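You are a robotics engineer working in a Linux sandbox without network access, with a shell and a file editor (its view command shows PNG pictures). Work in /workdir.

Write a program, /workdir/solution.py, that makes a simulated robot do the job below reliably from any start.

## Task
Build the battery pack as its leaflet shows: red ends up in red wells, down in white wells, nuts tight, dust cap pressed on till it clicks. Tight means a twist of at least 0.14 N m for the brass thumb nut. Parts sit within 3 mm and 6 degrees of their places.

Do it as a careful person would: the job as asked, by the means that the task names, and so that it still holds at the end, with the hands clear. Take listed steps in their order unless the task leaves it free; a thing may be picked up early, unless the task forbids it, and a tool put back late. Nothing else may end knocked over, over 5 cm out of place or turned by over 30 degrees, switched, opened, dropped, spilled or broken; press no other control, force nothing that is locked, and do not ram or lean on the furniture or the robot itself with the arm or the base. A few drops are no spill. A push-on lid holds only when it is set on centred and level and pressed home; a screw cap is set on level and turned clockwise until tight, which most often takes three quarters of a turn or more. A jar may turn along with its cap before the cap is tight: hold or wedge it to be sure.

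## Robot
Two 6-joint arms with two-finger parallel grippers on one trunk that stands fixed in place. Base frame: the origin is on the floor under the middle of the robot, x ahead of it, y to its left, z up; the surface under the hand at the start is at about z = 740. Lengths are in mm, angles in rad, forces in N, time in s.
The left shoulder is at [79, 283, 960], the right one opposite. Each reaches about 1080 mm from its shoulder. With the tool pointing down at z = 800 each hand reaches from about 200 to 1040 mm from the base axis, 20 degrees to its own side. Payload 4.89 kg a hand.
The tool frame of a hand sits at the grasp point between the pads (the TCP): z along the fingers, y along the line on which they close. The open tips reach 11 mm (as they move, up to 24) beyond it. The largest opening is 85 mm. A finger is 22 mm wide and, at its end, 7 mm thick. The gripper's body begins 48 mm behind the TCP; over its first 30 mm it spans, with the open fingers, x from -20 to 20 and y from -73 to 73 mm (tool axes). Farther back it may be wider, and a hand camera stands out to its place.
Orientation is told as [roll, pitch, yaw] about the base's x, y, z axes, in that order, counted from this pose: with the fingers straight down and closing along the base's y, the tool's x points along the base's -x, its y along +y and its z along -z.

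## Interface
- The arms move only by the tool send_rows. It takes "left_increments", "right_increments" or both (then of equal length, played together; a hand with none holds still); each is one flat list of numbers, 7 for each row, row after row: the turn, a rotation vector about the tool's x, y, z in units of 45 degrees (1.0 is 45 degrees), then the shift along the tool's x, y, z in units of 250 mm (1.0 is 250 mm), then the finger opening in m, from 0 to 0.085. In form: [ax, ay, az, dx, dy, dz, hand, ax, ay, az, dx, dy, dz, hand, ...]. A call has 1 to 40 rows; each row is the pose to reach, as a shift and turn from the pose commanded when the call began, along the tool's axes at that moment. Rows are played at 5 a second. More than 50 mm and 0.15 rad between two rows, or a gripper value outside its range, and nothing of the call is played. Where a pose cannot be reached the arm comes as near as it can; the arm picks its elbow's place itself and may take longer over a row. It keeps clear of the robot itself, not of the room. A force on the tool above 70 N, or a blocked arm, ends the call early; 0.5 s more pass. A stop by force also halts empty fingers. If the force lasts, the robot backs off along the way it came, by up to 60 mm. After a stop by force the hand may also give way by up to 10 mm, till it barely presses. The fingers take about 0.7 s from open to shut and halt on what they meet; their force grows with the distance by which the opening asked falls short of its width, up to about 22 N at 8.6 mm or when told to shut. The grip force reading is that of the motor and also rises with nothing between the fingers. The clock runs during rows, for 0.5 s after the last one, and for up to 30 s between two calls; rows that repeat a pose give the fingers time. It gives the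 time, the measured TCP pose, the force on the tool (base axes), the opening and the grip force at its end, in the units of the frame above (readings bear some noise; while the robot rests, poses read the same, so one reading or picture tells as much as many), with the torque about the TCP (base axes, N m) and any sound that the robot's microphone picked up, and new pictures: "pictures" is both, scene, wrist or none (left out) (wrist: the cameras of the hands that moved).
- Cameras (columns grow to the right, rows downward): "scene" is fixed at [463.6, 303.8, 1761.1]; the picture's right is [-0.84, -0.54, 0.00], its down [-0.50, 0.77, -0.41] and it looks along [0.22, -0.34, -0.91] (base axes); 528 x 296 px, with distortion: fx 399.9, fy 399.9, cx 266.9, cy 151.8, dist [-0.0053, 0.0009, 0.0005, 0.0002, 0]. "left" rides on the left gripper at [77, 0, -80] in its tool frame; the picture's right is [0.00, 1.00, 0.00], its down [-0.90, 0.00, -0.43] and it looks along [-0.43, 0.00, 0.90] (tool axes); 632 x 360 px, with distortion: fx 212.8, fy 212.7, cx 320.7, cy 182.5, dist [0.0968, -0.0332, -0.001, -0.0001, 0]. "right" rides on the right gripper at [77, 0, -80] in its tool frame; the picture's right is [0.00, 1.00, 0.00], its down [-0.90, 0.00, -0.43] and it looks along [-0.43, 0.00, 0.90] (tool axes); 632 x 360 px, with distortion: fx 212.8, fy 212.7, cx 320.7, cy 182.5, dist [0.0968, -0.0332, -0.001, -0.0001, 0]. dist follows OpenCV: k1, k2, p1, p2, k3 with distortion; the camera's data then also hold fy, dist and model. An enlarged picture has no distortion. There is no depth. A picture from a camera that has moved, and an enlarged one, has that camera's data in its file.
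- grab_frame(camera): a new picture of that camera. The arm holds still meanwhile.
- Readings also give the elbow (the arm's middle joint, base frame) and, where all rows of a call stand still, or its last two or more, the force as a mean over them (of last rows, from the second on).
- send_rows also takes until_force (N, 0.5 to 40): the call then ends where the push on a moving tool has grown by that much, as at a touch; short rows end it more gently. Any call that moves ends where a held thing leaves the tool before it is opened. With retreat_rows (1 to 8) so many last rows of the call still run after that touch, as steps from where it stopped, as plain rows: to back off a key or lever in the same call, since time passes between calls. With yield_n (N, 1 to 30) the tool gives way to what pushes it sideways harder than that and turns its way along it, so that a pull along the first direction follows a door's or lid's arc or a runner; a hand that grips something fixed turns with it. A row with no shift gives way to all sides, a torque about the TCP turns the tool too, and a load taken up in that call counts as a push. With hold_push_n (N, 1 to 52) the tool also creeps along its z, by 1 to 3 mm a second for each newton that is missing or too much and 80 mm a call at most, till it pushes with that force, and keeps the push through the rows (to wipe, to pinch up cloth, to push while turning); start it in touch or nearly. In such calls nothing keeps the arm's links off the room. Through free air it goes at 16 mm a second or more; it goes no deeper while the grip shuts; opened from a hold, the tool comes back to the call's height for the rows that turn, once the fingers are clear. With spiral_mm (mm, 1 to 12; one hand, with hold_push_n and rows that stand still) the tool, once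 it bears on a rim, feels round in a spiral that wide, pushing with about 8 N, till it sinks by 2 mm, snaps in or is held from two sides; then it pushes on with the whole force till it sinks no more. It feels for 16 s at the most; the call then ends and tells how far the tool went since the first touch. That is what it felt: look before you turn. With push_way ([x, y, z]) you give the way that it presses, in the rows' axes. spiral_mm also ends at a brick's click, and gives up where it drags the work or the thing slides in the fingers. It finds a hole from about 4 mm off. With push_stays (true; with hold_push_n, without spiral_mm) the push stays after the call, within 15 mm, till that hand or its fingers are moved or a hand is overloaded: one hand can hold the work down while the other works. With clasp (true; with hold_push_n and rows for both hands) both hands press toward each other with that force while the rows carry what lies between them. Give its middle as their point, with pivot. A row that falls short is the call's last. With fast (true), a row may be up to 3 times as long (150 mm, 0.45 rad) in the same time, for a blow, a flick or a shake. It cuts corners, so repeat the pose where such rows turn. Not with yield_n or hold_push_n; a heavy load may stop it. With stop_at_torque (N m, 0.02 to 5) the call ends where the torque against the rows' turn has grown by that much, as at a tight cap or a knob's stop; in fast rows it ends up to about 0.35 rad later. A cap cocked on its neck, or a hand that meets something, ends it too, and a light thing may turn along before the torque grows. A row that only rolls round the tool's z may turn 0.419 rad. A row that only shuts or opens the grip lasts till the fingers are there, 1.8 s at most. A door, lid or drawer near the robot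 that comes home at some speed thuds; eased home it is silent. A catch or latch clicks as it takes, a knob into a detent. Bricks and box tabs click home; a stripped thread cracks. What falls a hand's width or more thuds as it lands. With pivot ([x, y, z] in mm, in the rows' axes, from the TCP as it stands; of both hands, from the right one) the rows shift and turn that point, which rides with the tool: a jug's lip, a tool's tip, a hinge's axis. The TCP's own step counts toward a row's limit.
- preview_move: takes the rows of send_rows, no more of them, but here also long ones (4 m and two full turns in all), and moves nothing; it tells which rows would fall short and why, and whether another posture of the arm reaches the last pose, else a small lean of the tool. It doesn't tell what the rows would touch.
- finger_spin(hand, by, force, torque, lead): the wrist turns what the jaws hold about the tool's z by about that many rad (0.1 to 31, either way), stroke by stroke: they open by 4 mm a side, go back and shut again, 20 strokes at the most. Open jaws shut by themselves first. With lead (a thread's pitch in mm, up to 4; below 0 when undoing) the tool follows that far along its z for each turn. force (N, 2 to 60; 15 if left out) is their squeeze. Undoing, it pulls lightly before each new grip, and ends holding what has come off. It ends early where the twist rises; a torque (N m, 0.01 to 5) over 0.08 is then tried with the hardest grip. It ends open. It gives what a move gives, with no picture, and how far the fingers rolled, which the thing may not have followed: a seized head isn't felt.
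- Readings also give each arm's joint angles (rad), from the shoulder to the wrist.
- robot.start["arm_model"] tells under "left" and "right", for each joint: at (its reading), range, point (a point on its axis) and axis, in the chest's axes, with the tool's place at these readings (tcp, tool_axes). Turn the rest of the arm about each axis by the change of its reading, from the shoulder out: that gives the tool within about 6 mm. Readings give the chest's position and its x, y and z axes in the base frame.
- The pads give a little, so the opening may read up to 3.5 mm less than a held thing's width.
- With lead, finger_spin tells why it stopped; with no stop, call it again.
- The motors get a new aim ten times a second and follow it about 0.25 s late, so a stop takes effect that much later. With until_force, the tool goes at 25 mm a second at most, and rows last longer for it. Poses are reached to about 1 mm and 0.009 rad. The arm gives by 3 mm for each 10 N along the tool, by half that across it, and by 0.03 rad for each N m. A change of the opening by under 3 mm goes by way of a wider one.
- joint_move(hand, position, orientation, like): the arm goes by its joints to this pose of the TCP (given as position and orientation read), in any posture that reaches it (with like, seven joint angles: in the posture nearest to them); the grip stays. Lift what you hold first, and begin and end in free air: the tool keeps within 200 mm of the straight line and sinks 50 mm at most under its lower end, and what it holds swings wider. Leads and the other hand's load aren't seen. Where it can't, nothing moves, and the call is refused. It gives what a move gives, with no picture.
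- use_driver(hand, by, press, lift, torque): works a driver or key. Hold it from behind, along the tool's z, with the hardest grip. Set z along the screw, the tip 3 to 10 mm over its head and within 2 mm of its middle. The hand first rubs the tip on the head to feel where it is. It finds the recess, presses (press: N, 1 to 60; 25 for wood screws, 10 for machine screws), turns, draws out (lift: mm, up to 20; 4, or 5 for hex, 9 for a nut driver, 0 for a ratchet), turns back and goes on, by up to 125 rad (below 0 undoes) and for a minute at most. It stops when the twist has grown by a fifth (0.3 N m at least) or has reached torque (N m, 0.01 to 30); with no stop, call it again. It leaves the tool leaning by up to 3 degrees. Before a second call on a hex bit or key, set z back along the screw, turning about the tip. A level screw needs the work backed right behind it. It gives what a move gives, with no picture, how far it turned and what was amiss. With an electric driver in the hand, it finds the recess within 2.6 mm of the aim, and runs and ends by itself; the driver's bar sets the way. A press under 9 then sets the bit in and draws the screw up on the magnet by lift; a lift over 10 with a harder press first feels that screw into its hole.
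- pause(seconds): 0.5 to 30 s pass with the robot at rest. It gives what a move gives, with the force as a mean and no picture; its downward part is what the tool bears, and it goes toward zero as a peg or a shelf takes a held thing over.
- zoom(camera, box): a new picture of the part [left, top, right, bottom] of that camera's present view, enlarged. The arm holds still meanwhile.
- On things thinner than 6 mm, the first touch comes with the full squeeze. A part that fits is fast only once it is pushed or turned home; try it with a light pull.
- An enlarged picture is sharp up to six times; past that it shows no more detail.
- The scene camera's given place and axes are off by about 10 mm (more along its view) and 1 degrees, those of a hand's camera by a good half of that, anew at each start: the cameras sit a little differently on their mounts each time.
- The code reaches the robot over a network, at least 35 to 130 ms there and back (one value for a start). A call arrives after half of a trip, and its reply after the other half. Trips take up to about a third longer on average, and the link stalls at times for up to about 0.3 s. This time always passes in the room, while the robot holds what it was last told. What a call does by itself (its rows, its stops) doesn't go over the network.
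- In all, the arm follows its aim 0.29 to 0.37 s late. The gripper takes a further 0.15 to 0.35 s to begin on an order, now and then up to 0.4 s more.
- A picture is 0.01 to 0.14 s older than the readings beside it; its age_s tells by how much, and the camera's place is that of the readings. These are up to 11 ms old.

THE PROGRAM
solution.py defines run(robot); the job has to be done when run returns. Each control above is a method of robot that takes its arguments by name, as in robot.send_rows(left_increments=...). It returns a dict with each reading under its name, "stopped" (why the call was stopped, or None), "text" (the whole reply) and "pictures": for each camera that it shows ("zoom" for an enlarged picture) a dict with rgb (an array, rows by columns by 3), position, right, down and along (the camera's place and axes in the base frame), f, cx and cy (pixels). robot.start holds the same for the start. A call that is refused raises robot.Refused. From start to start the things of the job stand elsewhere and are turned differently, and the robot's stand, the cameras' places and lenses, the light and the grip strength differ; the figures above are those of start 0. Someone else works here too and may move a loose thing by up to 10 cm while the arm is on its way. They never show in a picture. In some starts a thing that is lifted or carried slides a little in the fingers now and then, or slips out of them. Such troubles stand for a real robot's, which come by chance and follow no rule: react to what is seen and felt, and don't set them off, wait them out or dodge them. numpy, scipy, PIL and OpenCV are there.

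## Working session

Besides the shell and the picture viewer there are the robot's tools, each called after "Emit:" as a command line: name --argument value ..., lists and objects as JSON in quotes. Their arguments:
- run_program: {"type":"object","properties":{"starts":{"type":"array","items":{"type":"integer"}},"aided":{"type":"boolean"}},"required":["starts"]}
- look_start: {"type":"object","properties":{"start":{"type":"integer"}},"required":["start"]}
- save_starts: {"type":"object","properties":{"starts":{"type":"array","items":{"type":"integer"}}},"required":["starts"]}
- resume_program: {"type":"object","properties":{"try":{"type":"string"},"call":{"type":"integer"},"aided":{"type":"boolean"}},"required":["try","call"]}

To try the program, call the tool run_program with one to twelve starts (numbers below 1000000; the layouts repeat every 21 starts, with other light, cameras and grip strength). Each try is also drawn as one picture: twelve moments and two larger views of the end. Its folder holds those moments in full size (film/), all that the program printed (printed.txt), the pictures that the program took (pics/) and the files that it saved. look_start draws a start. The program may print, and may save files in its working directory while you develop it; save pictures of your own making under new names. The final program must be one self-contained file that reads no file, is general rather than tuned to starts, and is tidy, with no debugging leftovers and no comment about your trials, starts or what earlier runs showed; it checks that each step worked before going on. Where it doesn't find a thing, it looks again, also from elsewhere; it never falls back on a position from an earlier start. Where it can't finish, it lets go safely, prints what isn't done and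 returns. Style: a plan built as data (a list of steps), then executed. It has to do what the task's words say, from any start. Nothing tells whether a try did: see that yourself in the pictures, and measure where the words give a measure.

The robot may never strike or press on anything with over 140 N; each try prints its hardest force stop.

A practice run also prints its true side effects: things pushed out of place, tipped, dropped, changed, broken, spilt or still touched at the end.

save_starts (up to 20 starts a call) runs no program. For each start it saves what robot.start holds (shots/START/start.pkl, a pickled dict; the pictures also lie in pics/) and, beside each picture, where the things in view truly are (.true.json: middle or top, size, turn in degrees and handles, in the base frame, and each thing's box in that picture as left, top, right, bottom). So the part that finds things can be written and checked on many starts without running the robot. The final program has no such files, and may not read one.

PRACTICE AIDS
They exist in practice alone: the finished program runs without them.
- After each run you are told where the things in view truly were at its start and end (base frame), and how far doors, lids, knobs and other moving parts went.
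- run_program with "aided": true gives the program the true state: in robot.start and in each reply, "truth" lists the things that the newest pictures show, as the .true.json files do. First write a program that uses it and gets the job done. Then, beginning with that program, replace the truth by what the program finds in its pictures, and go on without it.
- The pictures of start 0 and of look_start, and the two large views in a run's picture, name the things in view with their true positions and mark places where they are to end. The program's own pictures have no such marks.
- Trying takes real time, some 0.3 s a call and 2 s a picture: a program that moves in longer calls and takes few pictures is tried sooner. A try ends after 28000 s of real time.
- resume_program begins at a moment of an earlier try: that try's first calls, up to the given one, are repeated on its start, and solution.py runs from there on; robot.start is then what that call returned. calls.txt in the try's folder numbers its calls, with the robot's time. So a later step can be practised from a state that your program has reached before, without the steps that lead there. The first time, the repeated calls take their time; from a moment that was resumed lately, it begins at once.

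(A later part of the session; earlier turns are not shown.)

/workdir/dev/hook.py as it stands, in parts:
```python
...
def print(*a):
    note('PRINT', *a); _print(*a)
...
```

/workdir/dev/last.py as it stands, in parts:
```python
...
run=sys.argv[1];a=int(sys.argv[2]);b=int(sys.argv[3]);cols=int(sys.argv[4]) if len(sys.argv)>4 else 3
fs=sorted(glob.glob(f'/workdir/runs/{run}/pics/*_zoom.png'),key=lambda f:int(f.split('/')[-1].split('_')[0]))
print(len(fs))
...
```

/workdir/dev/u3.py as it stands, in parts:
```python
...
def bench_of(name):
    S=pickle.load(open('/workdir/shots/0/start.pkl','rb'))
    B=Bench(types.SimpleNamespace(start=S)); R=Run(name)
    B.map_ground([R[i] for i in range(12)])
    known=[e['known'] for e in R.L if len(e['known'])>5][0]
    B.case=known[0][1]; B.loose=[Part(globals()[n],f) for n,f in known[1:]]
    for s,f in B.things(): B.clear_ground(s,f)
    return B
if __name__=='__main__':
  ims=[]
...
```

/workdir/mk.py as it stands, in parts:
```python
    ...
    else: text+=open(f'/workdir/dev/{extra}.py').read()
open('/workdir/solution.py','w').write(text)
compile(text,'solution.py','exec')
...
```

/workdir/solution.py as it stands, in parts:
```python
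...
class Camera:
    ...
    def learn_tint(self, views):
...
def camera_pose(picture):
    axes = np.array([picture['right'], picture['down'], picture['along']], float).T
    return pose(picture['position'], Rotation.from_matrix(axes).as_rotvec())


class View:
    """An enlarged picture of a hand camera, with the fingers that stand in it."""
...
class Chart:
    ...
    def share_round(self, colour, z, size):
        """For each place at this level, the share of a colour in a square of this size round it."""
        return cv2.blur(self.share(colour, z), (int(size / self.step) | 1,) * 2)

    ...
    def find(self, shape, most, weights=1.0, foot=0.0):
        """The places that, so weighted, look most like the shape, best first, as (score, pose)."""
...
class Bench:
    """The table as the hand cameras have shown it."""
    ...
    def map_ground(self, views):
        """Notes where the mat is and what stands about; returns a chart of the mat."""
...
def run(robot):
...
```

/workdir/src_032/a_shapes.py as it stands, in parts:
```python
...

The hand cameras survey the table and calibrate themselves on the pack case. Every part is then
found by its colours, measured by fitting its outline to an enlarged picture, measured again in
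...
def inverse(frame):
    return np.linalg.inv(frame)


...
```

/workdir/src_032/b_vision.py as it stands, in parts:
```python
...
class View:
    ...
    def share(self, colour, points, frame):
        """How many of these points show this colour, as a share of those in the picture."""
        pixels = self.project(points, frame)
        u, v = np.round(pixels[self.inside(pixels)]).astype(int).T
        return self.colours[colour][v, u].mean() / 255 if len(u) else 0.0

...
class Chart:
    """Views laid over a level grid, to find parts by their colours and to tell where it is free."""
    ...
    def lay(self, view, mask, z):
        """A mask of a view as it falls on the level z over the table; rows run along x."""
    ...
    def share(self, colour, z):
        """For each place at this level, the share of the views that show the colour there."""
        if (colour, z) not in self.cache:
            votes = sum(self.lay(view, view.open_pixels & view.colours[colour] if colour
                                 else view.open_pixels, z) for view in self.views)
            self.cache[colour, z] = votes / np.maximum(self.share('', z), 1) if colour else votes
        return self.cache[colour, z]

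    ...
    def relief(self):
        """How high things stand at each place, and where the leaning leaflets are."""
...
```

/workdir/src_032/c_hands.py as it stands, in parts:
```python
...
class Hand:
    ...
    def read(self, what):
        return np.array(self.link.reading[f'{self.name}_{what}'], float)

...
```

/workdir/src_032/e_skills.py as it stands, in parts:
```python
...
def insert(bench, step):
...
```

View /workdir/v/fail.png

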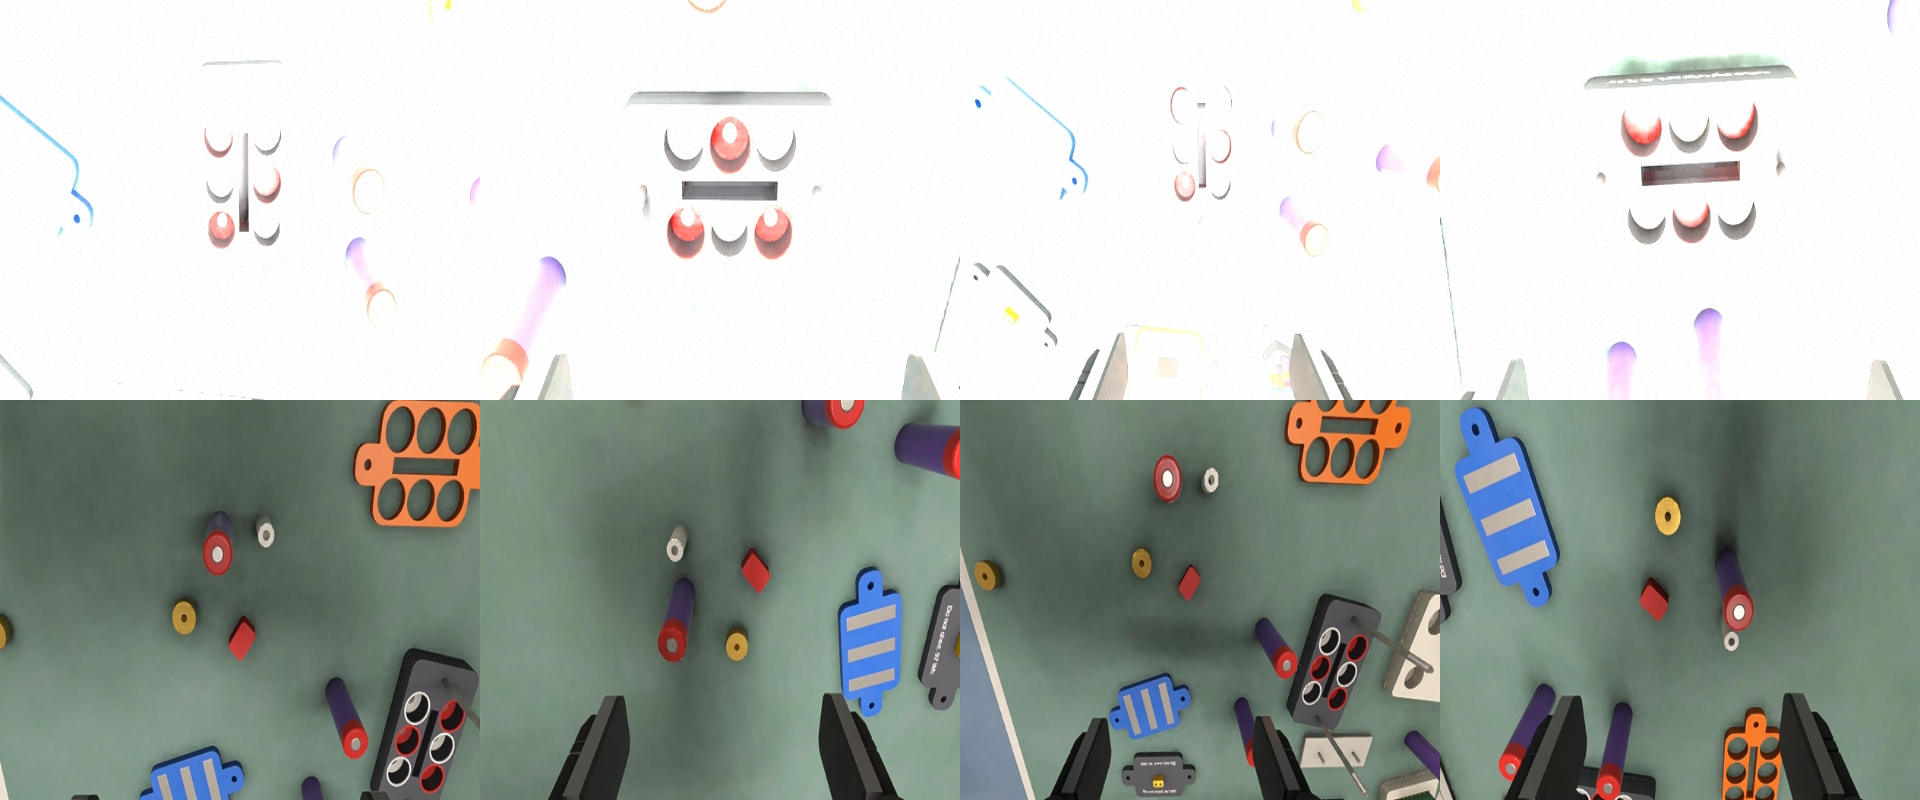

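```bash
cd /workdir; python3 - <<'E'
import cv2,glob,numpy as np,json
fs=[f'runs/032_start25/pics/000_{n}.png' for n in ('scene','left','right')]+sorted(glob.glob('runs/032_start25/pics/*_zoom.png'))[:33]
ims=[]
for f in fs:
    i=cv2.resize(cv2.imread(f),(316,180)); cv2.putText(i,f.split('/')[-1][:-4],(3,14),0,0.5,(0,0,255),2); ims.append(i)
cv2.imwrite('v/fail.png',np.vstack([np.hstack(ims[k:k+6]) for k in range(0,36,6)]))
print(open(fs[15][:-3]+'json').read())
E
sed -n 339,470p src/b_vision.py; sed -n 128,160p src/d_bench.py
```

```text
{"position": [625.7, 33.5, 1068.9], "right": [-0.0023, 1.0, 0.0041], "down": [0.9023, 0.0002, 0.4311], "along": [0.4311, 0.0047, -0.9023], "f": 547.1, "cx": 317.5, "cy": 248.3, "age_s": 0.032}
# ---------------------------------------------------------------- searching the table

class Chart:
    """Views laid over a level grid, to find parts by their colours and to tell where it is free."""

    def __init__(self, views, middle, half, step=2.0):
        self.views, self.step = views, step
        self.corner = np.array(middle, float) - half
        self.shape = tuple((np.ones(2) * half * 2 / step).astype(int))
        self.places = self.corner + step * np.moveaxis(np.indices(self.shape), 0, -1)
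        self.cache = {}

    def lay(self, view, mask, z):
        """A mask of a view as it falls on the level z over the table; rows run along x."""
        plane = np.array([[0, self.step, self.corner[0]], [self.step, 0, self.corner[1]],
                          [0, 0, TABLE + z], [0, 0, 1]])
        lens = np.vstack([np.c_[view.focal * np.eye(2), view.centre], (0, 0, 1)])
        mapping = lens @ (inverse(view.frame) @ plane)[:3]
        laid = cv2.warpPerspective(mask, mapping, self.shape[::-1],
                                   flags=cv2.INTER_LINEAR | cv2.WARP_INVERSE_MAP)
        rows, columns = np.ogrid[:self.shape[0], :self.shape[1]]
        ahead = mapping[2, 0] * columns + mapping[2, 1] * rows + mapping[2, 2] > 0
        return laid * ahead / np.float32(255)

    def share(self, colour, z):
        """For each place at this level, the share of the views that show the colour there."""
        if (colour, z) not in self.cache:
            votes = sum(self.lay(view, view.open_pixels & view.colours[colour] if colour
                                 else view.open_pixels, z) for view in self.views)
            self.cache[colour, z] = votes / np.maximum(self.share('', z), 1) if colour else votes
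        return self.cache[colour, z]

    def patches(self, colour, z, length):
        """Where the views agree on a colour, without the tape and other lines of this length."""
        share, line = self.share(colour, z), np.ones((int(length / self.step) | 1, 1), np.uint8)
        lines = np.maximum(*(cv2.morphologyEx(share, cv2.MORPH_OPEN, k) for k in (line, line.T)))
        return (share - lines) ** 1.5

    def share_round(self, colour, z, size):
        """For each place at this level, the share of a colour in a square of this size round it."""
        return cv2.blur(self.share(colour, z), (int(size / self.step) | 1,) * 2)

    def seen_through(self, colours, z):
        """Where, at this level, some view looks through to one of these colours."""
        found = np.zeros(self.shape, bool)
        for view in self.views:
            mask = np.bitwise_or.reduce([view.colours[colour] for colour in colours])
            mask = cv2.erode(mask & view.open_pixels, np.ones((3, 3), np.uint8))
            found |= self.lay(view, mask, z) > 0.6
        return found

    def points(self, z):
        return np.dstack([self.places, np.full(self.shape, TABLE + z)])

    def distances(self, frame):
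        return np.linalg.norm(self.places - frame[:2, 3], axis=2)

    def taken_from(self, other, values):
        """The values of another chart at this chart's places."""
        index = np.round((self.places - other.corner) / other.step).astype(int)
        return values[tuple(np.moveaxis(index.clip(0, np.array(other.shape) - 1), -1, 0))]

    def opened(self, mask, size):
        """The mask without what is narrower than size."""
        square = np.ones((int(size / self.step) | 1,) * 2, np.uint8)
        return cv2.morphologyEx(mask.astype(np.uint8), cv2.MORPH_OPEN, square) > 0

    def mat(self):
        """Where the green mat lies."""
        green = self.opened(self.share('mat', 0) > 0.5, 40).astype(np.uint8)
        outlines = cv2.findContours(green, cv2.RETR_EXTERNAL, cv2.CHAIN_APPROX_SIMPLE)[0]
        if not outlines:
            raise Trouble('the green mat is not in view')
        left, top, width, height = cv2.boundingRect(max(outlines, key=cv2.contourArea))
        green[:] = 0
        green[top:top + height, left:left + width] = 1
        return green > 0

    def relief(self):
        """How high things stand at each place, and where the leaning leaflets are."""
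        covered = ~self.opened(self.share('floor', 0) > 0.45, 24)
        leaflets = self.opened(covered, 170) & (self.places[..., 0] > 550)
        standing = self.opened(self.share('floor', 0) < 0.4, 28)
        standing |= ~self.seen_through(['floor', 'pale'], 0)
        heights = np.zeros(self.shape)
        for z in range(10, 120, 10):
            heights[standing] = z
            standing &= ~self.seen_through(['floor'] if z < 20 else ['floor', 'pale'], z)
        depth = np.zeros(self.shape[1])
        for row, leaning in zip(heights, leaflets):
            depth = (depth + self.step) * leaning
            row[leaning] = np.minimum(LEAFLET_SLOPE * depth, LEAFLET_TOP)[leaning]
        return heights, leaflets

    def find(self, shape, most, weights=1.0, foot=0.0):
        """The places that, so weighted, look most like the shape, best first, as (score, pose)."""
        half = int((shape.radius + 7) / self.step)
        axis = np.arange(half, -half - 1, -1) * self.step
        grid = np.dstack([*np.meshgrid(axis, axis, indexing='ij'), np.zeros((len(axis),) * 2)])
        up, too_long = np.array([0, 0, 1.0]), 3 * shape.radius + 45
        size = [fft.next_fast_len(length + 2 * half, True) for length in self.shape]
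        layers = {(colour, z): fft.rfft2(self.patches(colour, foot + z, too_long), size)
                  for z in shape.levels for colour in set(shape.paint(grid + z * up).flat) - {''}}
        best, best_yaw = np.full(self.shape, -1.0), np.zeros(self.shape)
        for yaw in np.arange(0, shape.period, min(0.2, 7 / shape.radius)) if shape.period else [0]:
            local = carry(spin(-yaw), grid)
            close, spectrum = shape.distance(local) < 7, 0
            for (colour, z), layer in layers.items():
                own = shape.paint(local + z * up) == colour
                kernel = own / own.sum() - (close & ~own) / (close & ~own).sum()
                spectrum = spectrum + layer * fft.rfft2(np.float32(kernel / len(layers)), size)
            score = fft.irfft2(spectrum, size)[half:, half:][:self.shape[0], :self.shape[1]]
            best_yaw[score > best] = yaw
            best = np.maximum(best, score)
        if shape is SLEEVE:         # as white as the tray and the holder
            best *= np.minimum(1, 1.5 * (1 - self.share_round('white', foot, 40)))
        if shape is LYING_SLEEVE:   # every white corner is a little like it
            best = best.clip(0) ** 4
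        best = np.where(weights, best * weights, -1)
        found = []
        for _ in range(most):
            at = np.unravel_index(best.argmax(), best.shape)
            found.append((best[at], pose((*self.places[at], TABLE + foot), (0, 0, best_yaw[at]))))
            best[self.distances(found[-1][1]) < max(shape.radius, 20)] = -1
        return found


# ---------------------------------------------------------------- parts that lie anyhow

class Evidence:
    """What some views tell of a part that is none of the known (shape, pose) pairs."""


        middle = hand.line(start, end, [0.5])[0]
        ways = [[start, end]] + [[start, shift(-back, 0, 30) @ middle, end] for back in (70, 160)]
        way = ways[0] if room(ways[0]) > 12 else max(ways, key=room)
        for tool in [*way, goal]:
            if not np.allclose(tool, hand.aim, atol=0.02) and (tool is not start or
                                                              tool[2, 3] > hand.aim[2, 3] + 3):
                hand.move(tool, 0.65 if hand.held else 1, None if tool is start else opening)

    def park(self, hand):
        if np.linalg.norm((hand.aim - hand.rest)[:3, 3]) > 10:
            self.travel(hand, hand.rest, alone=False)

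    # ---- surveying

    def views_of_table(self):
        views = []
        for hand, (x, y, lean) in itertools.product(self.hands, SURVEY_POSES):
            self.travel(hand, tool_pose((x, y * hand.side, 1060), 0, lean), Hand.OPEN)
            views.append(hand.view(SURVEY_BOX))
        return views

    def views_round(self, hand, middle, points):
        """Pictures of these points from four sides."""
        views = []
        for yaw, back, height in VIEWPOINTS:
            tool = hand.within_reach(pose(middle, (0, 0, yaw)) @ tool_pose((-back, 0, height)))
            while clearance(hand, tool, Hand.OPEN, self.tall) < 20 and tool[2, 3] < TABLE + 380:
                tool = hand.within_reach(shift(-15, 0, 8) @ tool)
            self.travel(hand, tool, Hand.OPEN)
            views.append(hand.look(points))
        return views
```

View /workdir/v/fail.png

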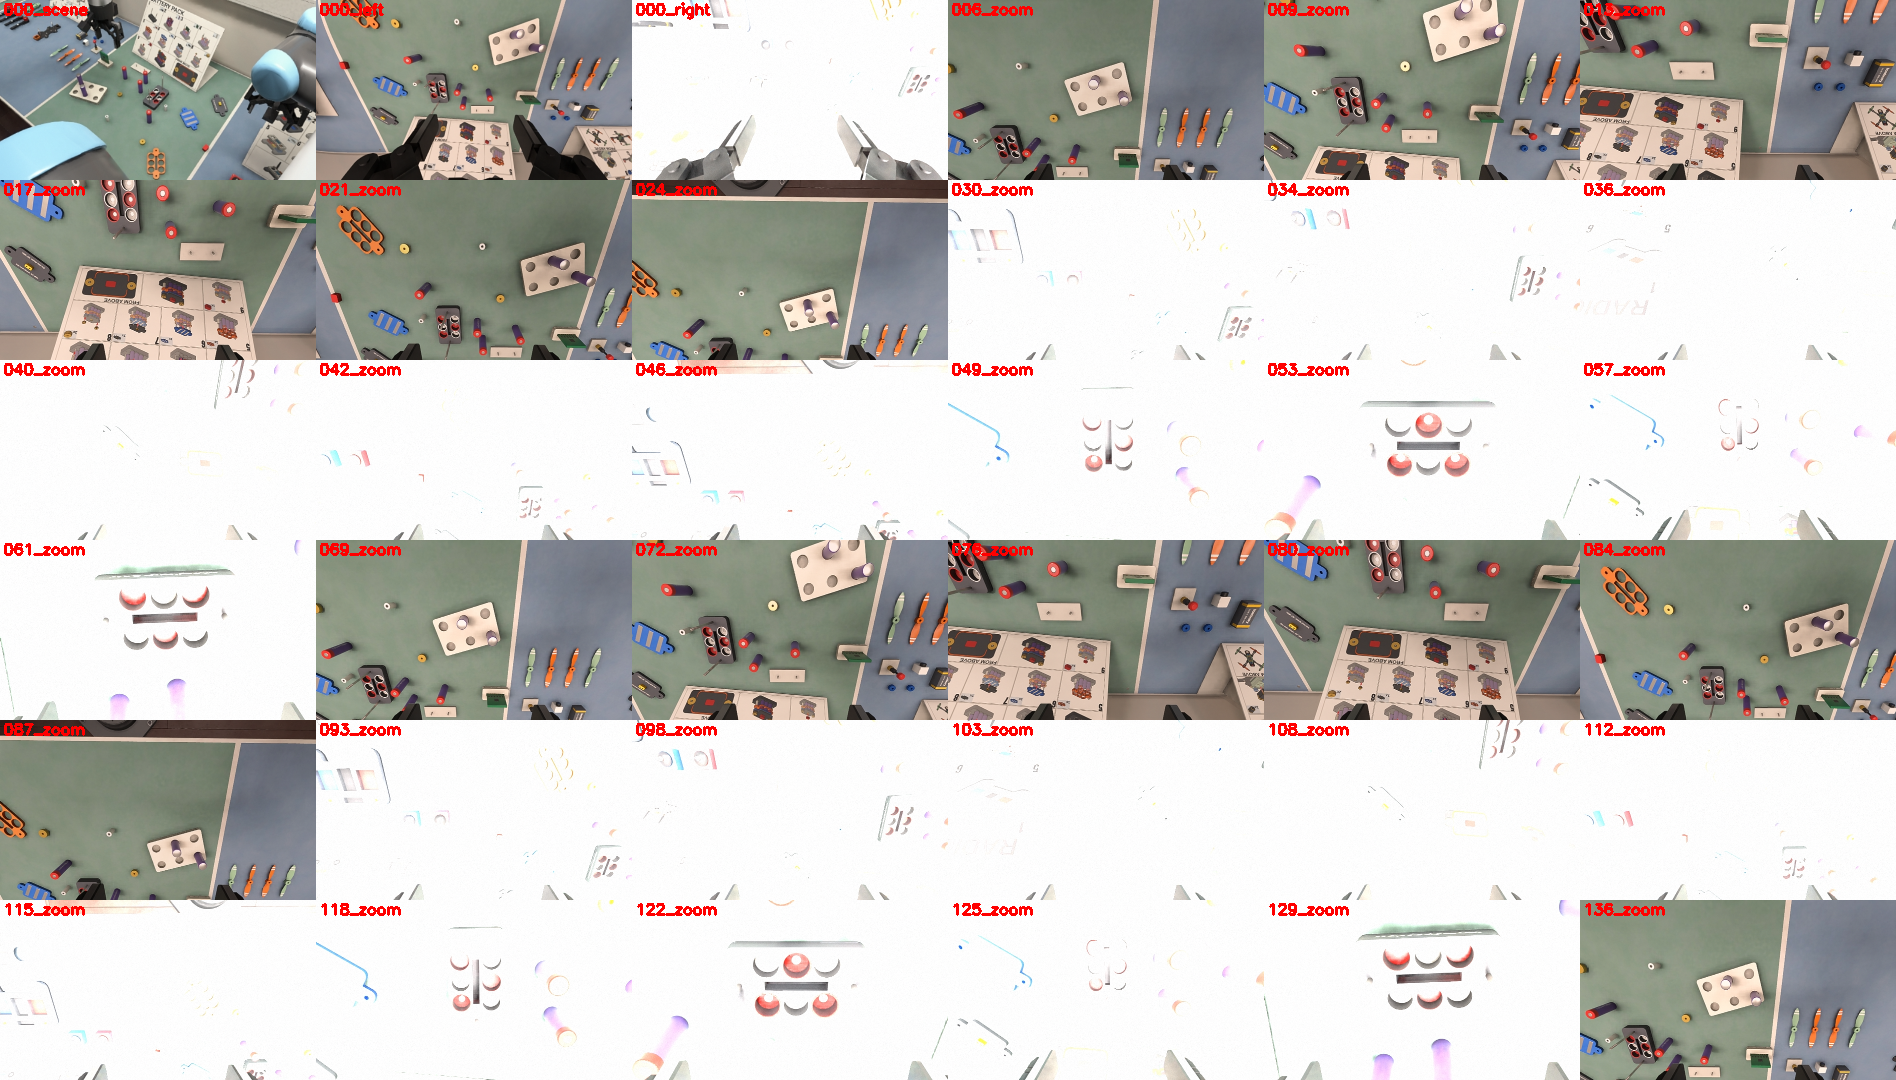

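Emit:
save_starts --starts '[200,201,202,203,204,205,206,207,208,209,210,211,212,213,214,215,216,217,218,219]'

```text
shots/200: start.pkl, pics/000_scene.true.json, pics/000_right.true.json, pics/000_left.true.json
shots/201: start.pkl, pics/000_scene.true.json, pics/000_right.true.json, pics/000_left.true.json
shots/202: start.pkl, pics/000_scene.true.json, pics/000_right.true.json, pics/000_left.true.json
shots/203: start.pkl, pics/000_scene.true.json, pics/000_right.true.json, pics/000_left.true.json
shots/204: start.pkl, pics/000_scene.true.json, pics/000_right.true.json, pics/000_left.true.json
shots/205: start.pkl, pics/000_scene.true.json, pics/000_right.true.json, pics/000_left.true.json
shots/206: start.pkl, pics/000_scene.true.json, pics/000_right.true.json, pics/000_left.true.json
shots/207: start.pkl, pics/000_scene.true.json, pics/000_right.true.json, pics/000_left.true.json
shots/208: start.pkl, pics/000_scene.true.json, pics/000_right.true.json, pics/000_left.true.json
shots/209: start.pkl, pics/000_scene.true.json, pics/000_right.true.json, pics/000_left.true.json
shots/210: start.pkl, pics/000_scene.true.json, pics/000_right.true.json, pics/000_left.true.json
shots/211: start.pkl, pics/000_scene.true.json, pics/000_right.true.json, pics/000_left.true.json
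shots/212: start.pkl, pics/000_scene.true.json, pics/000_right.true.json, pics/000_left.true.json
shots/213: start.pkl, pics/000_scene.true.json, pics/000_right.true.json, pics/000_left.true.json
shots/214: start.pkl, pics/000_scene.true.json, pics/000_right.true.json, pics/000_left.true.json
shots/215: start.pkl, pics/000_scene.true.json, pics/000_right.true.json, pics/000_left.true.json
shots/216: start.pkl, pics/000_scene.true.json, pics/000_right.true.json, pics/000_left.true.json
shots/217: start.pkl, pics/000_scene.true.json, pics/000_right.true.json, pics/000_left.true.json
shots/218: start.pkl, pics/000_scene.true.json, pics/000_right.true.json, pics/000_left.true.json
shots/219: start.pkl, pics/000_scene.true.json, pics/000_right.true.json, pics/000_left.true.json
```

```bash
cd /workdir; cat > dev/x1.py <<'E'
import cv2,glob,numpy as np,json,re
seen={}
for d in sorted(glob.glob('shots/*/pics'))+sorted(glob.glob('runs/*/pics')):
    s=int(re.findall(r'(\d+)/pics',d)[0])
    if s in seen: continue
    r=[]
    for n in ('left','right'):
        i=cv2.imread(f'{d}/000_{n}.png')
        if i is None: break
        r.append((int(np.median(i)),round(float((i.min(2)>245).mean()),2)))
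    else: seen[s]=r
print(len(seen))
for s,r in sorted(seen.items()): print(s,r[0][0],r[1][0],max(r[0][1],r[1][1]),end=' | ')
E
python3 dev/x1.py 2>/dev/null; echo; cat runs/032_start25/pics/000_right.json runs/032_start25/pics/000_left.json; echo; sed -n 1,127p src/d_bench.py; sed -n 231,381p src/d_bench.py
```

```text
58
0 137 136 0.0 | 1 104 121 0.0 | 2 125 124 0.0 | 3 159 145 0.08 | 4 124 131 0.0 | 5 115 117 0.0 | 6 107 113 0.0 | 7 105 117 0.0 | 8 146 129 0.0 | 9 135 118 0.0 | 21 113 115 0.0 | 22 110 122 0.0 | 23 105 119 0.0 | 24 127 127 0.0 | 25 133 254 0.88 | 26 124 115 0.0 | 27 123 111 0.0 | 28 122 125 0.0 | 29 130 131 0.0 | 31 111 104 0.0 | 32 118 118 0.0 | 35 118 110 0.0 | 36 112 126 0.0 | 37 123 114 0.0 | 38 105 118 0.0 | 39 114 133 0.0 | 40 130 123 0.0 | 51 133 130 0.0 | 57 119 109 0.0 | 58 115 120 0.0 | 101 117 120 0.0 | 102 144 58 0.0 | 103 145 140 0.0 | 104 107 122 0.0 | 105 129 124 0.0 | 106 101 107 0.0 | 107 139 147 0.01 | 108 122 111 0.0 | 200 151 104 0.01 | 201 129 119 0.0 | 202 143 130 0.01 | 203 121 129 0.0 | 204 131 127 0.0 | 205 143 113 0.0 | 206 149 123 0.0 | 207 142 143 0.01 | 208 127 134 0.0 | 209 108 117 0.0 | 210 106 100 0.0 | 211 115 107 0.0 | 212 115 105 0.0 | 213 122 126 0.0 | 214 121 100 0.0 | 215 129 94 0.0 | 216 127 134 0.0 | 217 108 75 0.0 | 218 103 113 0.0 | 219 118 134 0.0 | 
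{"position": [567.6, -400.0, 1132.8], "right": [-0.0002, 1.0, -0.0011], "down": [0.9023, 0.0007, 0.4311], "along": [0.4311, -0.0009, -0.9023], "f": 212.8, "cx": 320.7, "cy": 182.5, "fy": 212.7, "dist": [0.0968, -0.0332, -0.001, -0.0001, 0], "model": "radial", "age_s": 0.021}{"position": [551.1, 177.0, 1125.1], "right": [0.0003, 1.0, 0.0003], "down": [0.9024, -0.0004, 0.431], "along": [0.431, 0.0002, -0.9024], "f": 212.8, "cx": 320.7, "cy": 182.5, "fy": 212.7, "dist": [0.0968, -0.0332, -0.001, -0.0001, 0], "model": "radial", "age_s": 0.052}


# ---------------------------------------------------------------- what stands where

KIT = [((GRID,), 1), ((CONTACTS,), 1), ((LID,), 1), ((BOARD,), 1), (CELLS, 6),
       ((CAP,), 1), ((NUT,), 2), ((SLEEVE, LYING_SLEEVE), 2)]       # the looks of a part, how many
SURVEY_POSES = [(560, 320, 0), (690, 220, 0), (800, 320, 0.2), (800, 110, 0.2), (560, 110, 0),
                (450, 250, 0)]      # x, y to the hand's own side, lean
SURVEY_BOX = (96, 0, 536, 250)
CARRY = STUD_TOP + 14
VIEWPOINTS = [(0, 15, 250), (-1.55, 15, 165), (0, -55, 165), (1.55, 15, 165)]    # yaw, back, height


@dataclass(eq=False)
class Part:
    shape: Shape
    pose: np.ndarray
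    awry: bool = False      # it does not stand upright on the table
    sought: bool = False    # it has been measured from all round

    @property
    def skin(self):
        return carry(self.pose, self.shape.skin)

    def lies_against(self, shape, frame):
        return self.skin[:, 2].min() < TABLE + 12 and shape.beside(frame, self.skin).min() < 18

    def stands_on(self, other):
        return (self.pose[2, 3] > other.pose[2, 3] + 6
                and other.shape.beside(other.pose, self.pose[:3, 3]) < self.shape.radius)


def sought_part(shape, frame):
    """The loose part that a search has found at this pose."""
    if shape in UPSIDE_DOWN and tilt(frame) > 2.8:
        shape, frame = UPSIDE_DOWN[shape], frame @ shape.upending
    awry = tilt(frame) > 0.06 or frame[2, 3] > TABLE + 2.5
    upright = pose((*shape.middle(frame)[:2, 3], TABLE), (0, 0, heading(frame)))
    return Part(shape, frame if awry else upright, awry, sought=True)


def corners(shape, frame, margin):
    """Points that enclose a shape with a margin."""
    points = [[p.x + sx * (p.hx + margin), p.y + sy * (p.hy + margin), z] for p in shape.solids
              for sx in (1, -1) for sy in (1, -1) for z in (p.z0, p.z1)]
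    return carry(frame, points)


def clearance(hand, tool, opening, points):
    """How near the hand, coming in along its fingers, and its arm get to these points."""
    links = hand.posture(tool)
    if links is None:
        return -np.inf
    local = carry(inverse(tool), points)
    local = local[np.linalg.norm(local[:, :2], axis=1) < 140]
    camera = np.maximum(CAMERA_BODY.distance(local), local[:, 2] - CAMERA_BODY.z1)
    high = points[points[:, 2] > links[:, 2].min() - 105]
    arm = np.linalg.norm(high[:, None] - links, axis=2) - 65
    over_table = np.r_[links[:, 2] - 65, carry(tool, CAMERA_CORNERS)[:, 2]] - TABLE
    return min(values.min(initial=40)
               for values in (gripper(opening).distance(local), camera, arm, over_table))


class Bench:
    """The table as the hand cameras have shown it."""

    def __init__(self, robot):
        link = Link(robot)
        self.hands = [Hand(link, 'left'), Hand(link, 'right')]
        self.case = None
        self.fitted = []                    # (shape, pose in the case's frame)
        self.loose = []
        self.astray = None                  # a part that left the fingers or its place
        self.vain_searches = 0
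        self.first_views = []
        self.failed_grasps = []             # since the last good grasp
        self.case_moves = 0                 # likewise
        self.tipped = []                    # parts as they were let go aslant
        self.ground = np.zeros((0, 3))      # points on top of all that is not a part
        self.mat = None                     # its two far corners
        self.likely = None                  # how well each place of its chart may hold a part

    @property
    def pack(self):
        return [(CASE, self.case)] + [(shape, self.case @ seat) for shape, seat in self.fitted]

    @property
    def bare_studs(self):
        return STUDS[sum(shape is NUT for shape, _ in self.fitted):]

    @property
    def tall(self):
        return self.ground[self.ground[:, 2] > TABLE + STUD_TOP]

    def other(self, hand):
        return self.hands[hand is self.hands[0]]

    def things(self, but=None):
        """The (shape, pose) pairs of all parts on the table."""
        return self.pack + [(p.shape, p.pose) for p in self.loose if p is not but]

    def obstacles(self, but=None):
        ground = self.ground[but.shape.beside(but.pose, self.ground) > 5] if but else self.ground
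        return np.vstack([ground] + [carry(frame, shape.skin) for shape, frame in self.things(but)])

    # ---- getting about

    def nearest_hand(self, frame):
        return min(self.hands, key=lambda hand: np.linalg.norm((hand.base - frame[:3, 3])[:2]))

    def lifted(self, hand, tool):
        """The pose, raised till the hand and its load clear the studs."""
        points = [carry(tool, (0, 0, 30)), *carry(tool, CAMERA_CORNERS)]
        if hand.held:
            points += [*carry(tool @ hand.grip, hand.held.skin)]
        return hand.within_reach(shift(z=max(0, TABLE + CARRY - np.min(points, 0)[2])) @ tool)

    def travel(self, hand, goal, opening=None, alone=True):
        """Goes up, across and down, round the leaflets, with the other arm out of the way."""
        if alone:
            self.park(self.other(hand))
        start, end = self.lifted(hand, hand.aim), self.lifted(hand, goal)

        def room(way):
            return min(clearance(hand, tool @ shift(z=30), Hand.OPEN, self.tall)
                       for a, b in zip(way, way[1:])
                       for tool in hand.line(a, b, np.arange(1, 8) / 8))
    # ---- seeking what has gone astray

    def evidence_round(self, shape, middle, half):
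        box = middle + np.array(list(itertools.product((half, -half), (half, -half), (30, -30))))
        views = self.views_round(self.nearest_hand(pose(middle)), middle, box)
        return Evidence(views, shape, self.things())

    def leads(self, shape, place):
        """Points at which a part may be: first round this place, then all over the table."""
        def alike(views, least):
            looks = next(looks for looks, _ in KIT if shape in looks)
            found = self.matches(self.chart_mat(views), looks, 12)
            return [shape.middle(part.pose)[:3, 3] for score, part in found if score > least]

        near = self.evidence_round(shape, np.r_[place, TABLE + 30], 130)
        yield from alike(near.views, 0.35)[:1]
        yield from near.leads(place, 150, 2, self.first_views)
        far = Evidence(self.views_of_table(), shape, self.things())
        most = 4 + 4 * (self.vain_searches % 3)     # a repeated search follows further leads
        middle, half = np.mean(self.mat, axis=0), np.ptp(self.mat, axis=0) / 2
        kinds = alike(far.views, 0), far.leads(middle, half + 150, most, self.first_views)
        for rank, kind in itertools.product(range(most - 4, most), kinds):
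            yield from kind[rank:rank + 1]

    def seek(self):
        """Finds the part that is astray, however it lies, and notes it as loose."""
        shape = CELL_RED_UP if self.astray.shape in CELLS else self.astray.shape
        for lead in self.leads(shape, self.astray.pose[:2, 3]):
            evidence = self.evidence_round(shape, lead, max(shape.radius, shape.height / 2) + 30)
            fit = evidence.fit(lead)
            note(f'seek {lead} fill {evidence.filling(fit.pose[None])[0]:.2f} tilt {tilt(fit.pose):.2f}', fit, pose(lead), shape, evidence.views[-1])
            middle = shape.middle(fit.pose)[:3, 3]
            known = any(np.linalg.norm(other.middle(frame)[:3, 3] - middle) < 9
                        for other, frame in self.things() if other.name == shape.name)
            coloured = evidence.filling(fit.pose[None])[0] + fit.support > 0.6
            if fit.support > 0.6 and fit.count > 250 and coloured and not known:
                self.loose.insert(0, sought_part(shape, fit.pose))
                self.astray, self.vain_searches = None, 0
                return
        self.vain_searches += 1
        raise Trouble(f'the {shape.name} is nowhere to be seen')

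    def miss(self, part):
        """Notes that a part is not where it was seen."""
        self.loose.remove(part)
        self.astray = part

    # ---- measuring from close by

    def measure_case(self, hand, extra=()):
        """Brings the case's pose up to date; extra parts may sit in it beside the fitted ones."""
        def others(case, parts):
            return [(shape, case @ seat) for shape, seat in parts] + hand.load

        def fit_near(guess, reach):
            whole = refine([view], stack, guess, sigmas, others(guess, rest), reach=reach)
            bare = refine([view], CASE, whole.pose, np.minimum(sigmas, PLAY),
                          others(whole.pose, rest + plates))
            return bare if whole.support > 0.35 else whole

        plates = [(shape, seat) for shape, seat in self.fitted if shape in PLATES]
        rest = [(shape, seat) for shape, seat in self.fitted if shape not in PLATES] + [*extra]
        stack = stacked(plates)
        covered = hand.held in PLATES
        sigmas = UNTURNED if covered else ON_TABLE
        view = hand.look(corners(stack, self.case, 8))
        fit = fit_near(self.case, 1.2)
        for span in () if covered else (6, 30, 110):
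            if fit.support > 0.6:
                break
            guesses = [self.case]
            if span > 6:
                view = hand.look(corners(stack, self.case, span))
                matches = Chart([view], self.case[:2, 3], span + 70).find(stack, 2)
                guesses = [nearest_turn(frame, self.case, np.pi) for _, frame in matches]
            for guess in guesses:
                spans = {0: (7.5, 1.5), 1: (7.5, 1.5), 5: (0.18, 0.03)}
                guess = search([view], stack, guess, spans, others(guess, rest))
                fit = best_of([fit, fit_near(guess, 2.0)])
        note('case', fit, self.case, CASE, view)
        if fit.support < 0.5:
            raise Trouble('the case is not where it was')
        self.case = fit.pose
        return view

    def overlook(self, extra=()):
        """Measures the case with an empty hand, which stays above it."""
        hand = self.nearest_hand(self.case)
        yaw = hand.bearing(tool_pose(self.case[:3, 3]))
        above = pose(self.case[:3, 3], (0, 0, yaw)) @ tool_pose((20, 0, 190))
        self.travel(hand, hand.within_reach(above), Hand.OPEN)
        return hand, self.measure_case(hand, extra)

    def measure_part(self, hand, part):
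        """Measures a loose part that stands upright; returns the view if it is there."""
        others = self.things(but=part)
        view = hand.look(corners(part.shape, part.pose, 22))
        chart = Chart([view], part.pose[:2, 3], part.shape.radius + 30, 1.0)
        close, foot = chart.distances(part.pose) < 20, part.pose[2, 3] - TABLE
        score, match = chart.find(part.shape, 1, close, foot)[0]
        if part.shape in CELLS:
            part.shape = view.cell_at(match)
        shape = part.shape

        def fit_at(z, guess):
            spans = {0: (6, 1), 1: (6, 1), 5: (0.2 if shape.period else 0, 0.025)}
            guess = search([view], shape, shift(z=TABLE + z - guess[2, 3]) @ guess, spans, others)
            return refine([view], shape, guess, ON_TABLE, others)

        def merit(fit):
            ring = shape.solids[0].grown(5).outline(0, 2)[0]
            ring = ring[view.unhidden(ring, fit.pose, [(shape, fit.pose)])]
            on_mat, raised = view.share('floor', ring, fit.pose), fit.pose[2, 3] > TABLE + 2
            return fit.support + 0.4 * (1 - on_mat if raised else on_mat)

        feet = {0, PLATE_TOP if shape in SMALL_PARTS else 0 if shape in PLATES else HOLDER_FLOOR}
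        fit = max((fit_at(z, guess) for z in feet for guess in (match, part.pose)), key=merit)
        note(f'part {score:.2f}', fit, part.pose, shape, view)
        if fit.support < (0.5 if score > 0.12 or apart(fit.pose, part.pose) < 3 else 0.72):
            return None
        part.pose = nearest_turn(fit.pose, part.pose, shape.period)
        return view

    def grip_holds(self, hand):
        """Whether the held part still sits in the fingers as it was gripped."""
        view = hand.look(corners(hand.held, hand.tool @ hand.grip, 6))
        expected = view.tool @ hand.grip
        fit = refine([view], hand.held, expected, (2, 2, FIXED, FIXED, FIXED, FIXED), self.pack,
                     feet=True, axes=view.tool)
        note('grip', fit, expected, hand.held, view)
        return fit.support > 0.35 and np.linalg.norm((fit.pose - expected)[:3, 3]) < 2.5

    def sits_at(self, hand, shape, seat, slack=3.0, all_round=False):
        """Whether the camera of an empty hand over the case shows a part at this seat."""
        if shape is BOARD:
            above = self.case @ shift(z=155)
            sides = [above @ spin(yaw) @ tool_pose((30, 0, 0)) for yaw in (np.pi / 2, -np.pi / 2)]
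            hand.move(hand.within_reach(min(sides, key=hand.awkwardness)))
        self.measure_case(hand, [(shape, seat)])
        expected = self.case @ seat
        box = corners(shape, expected, 8)
        views = self.views_round(hand, expected[:3, 3], box) if all_round else [hand.look(box)]
        axes = shape.middle(expected)
        axes = axes @ spin(np.arctan2(*(views[0].frame - axes)[1::-1, 3]))
        raised = search(views[:1], shape, expected, {0: (1, 1), 1: (1, 1), 2: (16, 1)}, self.pack)
        fit = best_of(refine(views, shape, shift(z=rise) @ expected, ON_SEAT, self.pack, axes=axes)
                      for rise in (0, raised[2, 3] - expected[2, 3]))
        note('seated', fit, expected, shape, views[0])
        if shape in CELLS and views[0].cell_at(fit.pose) is not shape:
            return False
        return fit.support > 0.5 and (fit.pose - expected)[2, 3] < slack and tilt(fit.pose) < 0.05
```

```bash
cd /workdir; sed -n '/^def turn_over/,/^def fetch/p' src/e_skills.py; grep -n "^CASE" -A12 src/a_shapes.py; nproc; cat > dev/x2.py <<'E'
import sys,glob,json,pickle,re,importlib.util,numpy as np,cv2
from multiprocessing import Pool
cv2.setNumThreads(1)
spec=importlib.util.spec_from_file_location('S','/workdir/solution.py'); S=importlib.util.module_from_spec(spec); sys.modules['S']=S; spec.loader.exec_module(S)
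start=pickle.load(open('shots/0/start.pkl','rb'))
class R: pass
R.start=start
M=S.camera_pose(dict(position=[77,0,-80],right=[0,1,0],down=[-0.9023,0,-0.4311],along=[-0.4311,0,0.9023]))
def load(run,n=12):
    b=S.Bench(R); views=[]
    for k,f in enumerate(sorted(glob.glob(f'{run}/pics/*_zoom.png'),key=lambda f:int(re.findall(r'(\d+)_zoom',f)[0]))[:n]):
        p=json.load(open(f[:-3]+'json')); p['rgb']=cv2.imread(f)[...,::-1]
        h=b.hands[6<=k<16]
        views.append(S.View(p,h.camera,S.camera_pose(p)@S.inverse(M),85))
    for h in b.hands: h.camera.learn_tint([v for v in views[:12] if v.camera is h.camera])
    return b,views
def truth(run):
    s=int(run.split('start')[1])%21
    for d in glob.glob('shots/*'):
        if int(d[6:])%21==s:
            for f in glob.glob(d+'/pics/*.true.json'):
                T=json.load(open(f)); T=T if isinstance(T,list) else T['things']
                for t in T:
                    if t['name'].endswith('pack case'): return np.array(t['centre'][:2])
    return np.zeros(2)
def one(run):
    b,views=load(run); chart=b.map_ground(views); t=truth(run); out=run
    red=np.minimum(1,8*chart.share_round('red',S.DECK,70))
    for w in (red,):
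        c=chart.find(S.CASE,3,b.likely*w)
        out+=' | '+' '.join(f"{s:.3f}{'*' if np.linalg.norm(f[:2,3]-t)<25 else ' '}" for s,f in c)
    return out
if __name__=='__main__':
    runs={int(r.split('start')[1]):r for r in sorted(glob.glob('runs/*start*')) if len(glob.glob(r+'/pics/*_zoom.png'))>=12}
    with Pool(4) as p:
        for l in p.map(one,list(runs.values())): print(l)
E
time OMP_NUM_THREADS=1 python3 dev/x2.py
```

```text
def turn_over(bench, giver):
    """Passes a cell to the other hand, which grips its other end."""
    taker, hold = bench.other(giver), HOLDS[giver.held][0]
    nominal = inverse(hold.tool(0))
    flip = giver.held.upending
    cell = MEETING @ pose(turn=(-giver.side * np.pi / 2, 0, 0)) @ shift(z=-giver.held.height / 2)
    bench.travel(giver, pose(cell[:3, 2] * 100) @ cell @ inverse(giver.grip))
    ready = cell @ flip @ inverse(nominal) @ shift(z=-50)
    bench.travel(taker, ready, hold.opening + 6, alone=False)
    giver.move(cell @ inverse(giver.grip))
    goal = nearest_turn(giver.tool @ giver.grip, cell, 0) @ flip @ inverse(nominal)
    taker.move(goal @ shift(z=-30))
    if taker.feel(goal, 4, 3):
        taker.move(goal @ shift(z=-50))
        raise Trouble('the hands did not meet')
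    grip = inverse(taker.tool) @ giver.tool @ giver.grip @ flip
    taker.set_fingers(0)
    note(f'gap {taker.gap:.1f}', taker.read('contact_force'))
    if abs(taker.gap - giver.gap) > 3:
        taker.set_fingers(hold.opening)
        taker.move(goal @ shift(z=-50))
        raise Trouble('the cell was not taken over')
    taker.held = UPSIDE_DOWN[giver.held]
    taker.grip = squared(nearest_turn(grip, nominal, 0))
    release(giver, 15)
    giver.move(giver.aim @ shift(z=-110))
    bench.park(giver)
    return taker


def go_for(bench, parts, step):
    """Takes one of these parts, or first clears away what is in the way of the fingers."""
    ranks = [[p for p in parts if p.awry], [p for p in parts if p.shape is step.shape], parts]
    grasp = choose_grasp(bench, next(filter(None, ranks)), step)
    part, failures = grasp.part, len(bench.failed_grasps)
    others = [other for other in bench.loose if other is not part]
    in_the_way = [other for other in others if part.shape in PLATES and other.stands_on(part)]
    if failures % 3 == 2:
        in_the_way += [other for other in others if part.lies_against(other.shape, other.pose)]
    if (failures + (grasp.room < 3) > 2 * bench.case_moves + 1 and bench.bare_studs
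            and part.lies_against(CASE, bench.case)):
        draw_case_off(bench, part)
    else:
        take(bench, choose_grasp(bench, in_the_way, step) if in_the_way else grasp)


def fetch(bench, step):
323:CASE = Shape('pack case', (
324-    Prism(59, 33, 8, 0, DECK, 'dark'), mark(26.55, 4.05, 0.1, DECK, 'dark'),
325-    *(spot(r, DECK, 'well', x, y) for x, y in WELLS for r in (12.15, 10.8)),
326-    *(rod(2.47, DECK, STUD_TOP - 2, '', x) for x in STUDS)), (DECK,), spacing=2.0)
327-CELL_RED_UP = Shape('cell', (rod(10.47, 1, 61, 'purple'), rod(10.47, 61, 69.2, 'red'),
328-                             spot(3.85, 70.4), spot(9.6, 1, 'white')), (25, 50, 69), 0)
329-CELL_RED_DOWN = Shape('cell', (rod(10.5, 1, 68.7, 'purple'), spot(9.6, 70, 'white')),
330-                      (25, 50, 70), 0)
331-BOARD = Shape('monitor board', (Prism(26, 3.5, 0.7, 0, 64, 'green'),), (18, 64), spacing=1.5)
332-SLEEVE = Shape('sleeve', (rod(6.5, 0, 32, 'white'), spot(2.85, 32, 'hole')), (32,), 0, 0.7)
333-LYING_SLEEVE = Shape('sleeve', (Prism(16, 6.5, 1, 0, 13, 'white'),), (8,))
334-GRID = Shape('cell grid', (*plate(40, 32.5, 'orange'), mark(27.1, 4.4, 0.1, 8),
335-                           *(spot(11.5, 8, '', x, y) for x, y in WELLS)), (8,), spacing=2.0)
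2
runs/027_start32 | 0.437* 0.121  0.050 
runs/031_start35 | 0.482* 0.069  0.064 
runs/028_start36 | 0.460* 0.086  0.067 
runs/031_start37 | 0.461* 0.162  0.082 
runs/027_start39 | 0.497* 0.061  0.048 
runs/031_start31 | 0.445* 0.109  0.099 
runs/031_start38 | 0.569* 0.079  0.067 
runs/031_start40 | 0.424* 0.056  0.046 
runs/031_start101 | 0.583* 0.076  0.053 
runs/029_start102 | 0.494* 0.070  0.059 
runs/031_start103 | 0.455* 0.051  0.048 
runs/031_start104 | 0.431* 0.062  0.054 
runs/031_start105 | 0.410* 0.053  0.045 
runs/029_start106 | 0.381* 0.068  0.063 
runs/031_start107 | 0.432* 0.058  0.052 
runs/029_start108 | 0.370* 0.063  0.048 
runs/032_start21 | 0.400* 0.047  0.046 
runs/032_start22 | 0.282* 0.092  0.069 
runs/032_start23 | 0.298* 0.059  0.057 
runs/032_start24 | 0.363* 0.055  0.052 
runs/032_start25 | 0.150* 0.030  0.021 
runs/032_start26 | 0.431* 0.067  0.055 
runs/032_start27 | 0.440* 0.053  0.049 
runs/032_start28 | 0.462* 0.080  0.077 
runs/032_start29 | 0.401* 0.054  0.045 
runs/032_start51 | 0.429* 0.069  0.068 
runs/032_start57 | 0.312* 0.071  0.055 
runs/032_start58 | 0.061  0.027  0.025 
real	0m12.929s
user	0m22.560s
sys	0m1.311s
```

```bash
cd /workdir; cat > dev/x3.py <<'E'
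import sys; sys.path.insert(0,'dev')
from x2 import *
rows=[]
for run in sys.argv[1:]:
    b,views=load('runs/'+run); chart=b.map_ground(views); print(run,b.mat,[h.camera.mat for h in b.hands])
    wide=S.Chart(views,(730,0),np.array([430,700]),4.0); h,l=wide.relief()
    rgb=np.dstack([sum(wide.lay(v,np.ascontiguousarray(v.rgb[...,c])&v.open_pixels,0) for v in views)/np.maximum(wide.share('',0),1) for c in (2,1,0)])
    g=lambda a: np.dstack([np.float32(a)]*3)
    ims=[rgb,g(wide.share('floor',0)),np.dstack([h/120,h/120,np.maximum(h/120,l*0.5)])]
    rows.append(np.hstack([cv2.resize(np.float32(i[::-1,::-1]),None,fx=1.8,fy=1.8) for i in ims]))
cv2.imwrite('v/fail.png',np.uint8(np.vstack(rows).clip(0,1)*255))
E
python3 dev/x3.py 032_start58 031_start37 032_start57
```

```text
032_start58 (array([ 360., -324.]), array([1128.,  -24.])) [array([112., 140., 119.], dtype=float32), array([116., 137., 121.], dtype=float32)]
031_start37 (array([ 352., -328.]), array([1136.,  356.])) [array([114., 136., 122.], dtype=float32), array([111., 127., 111.], dtype=float32)]
032_start57 (array([ 404., -272.]), array([1156.,  404.])) [array([110., 130., 120.], dtype=float32), array([120., 140., 126.], dtype=float32)]
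```

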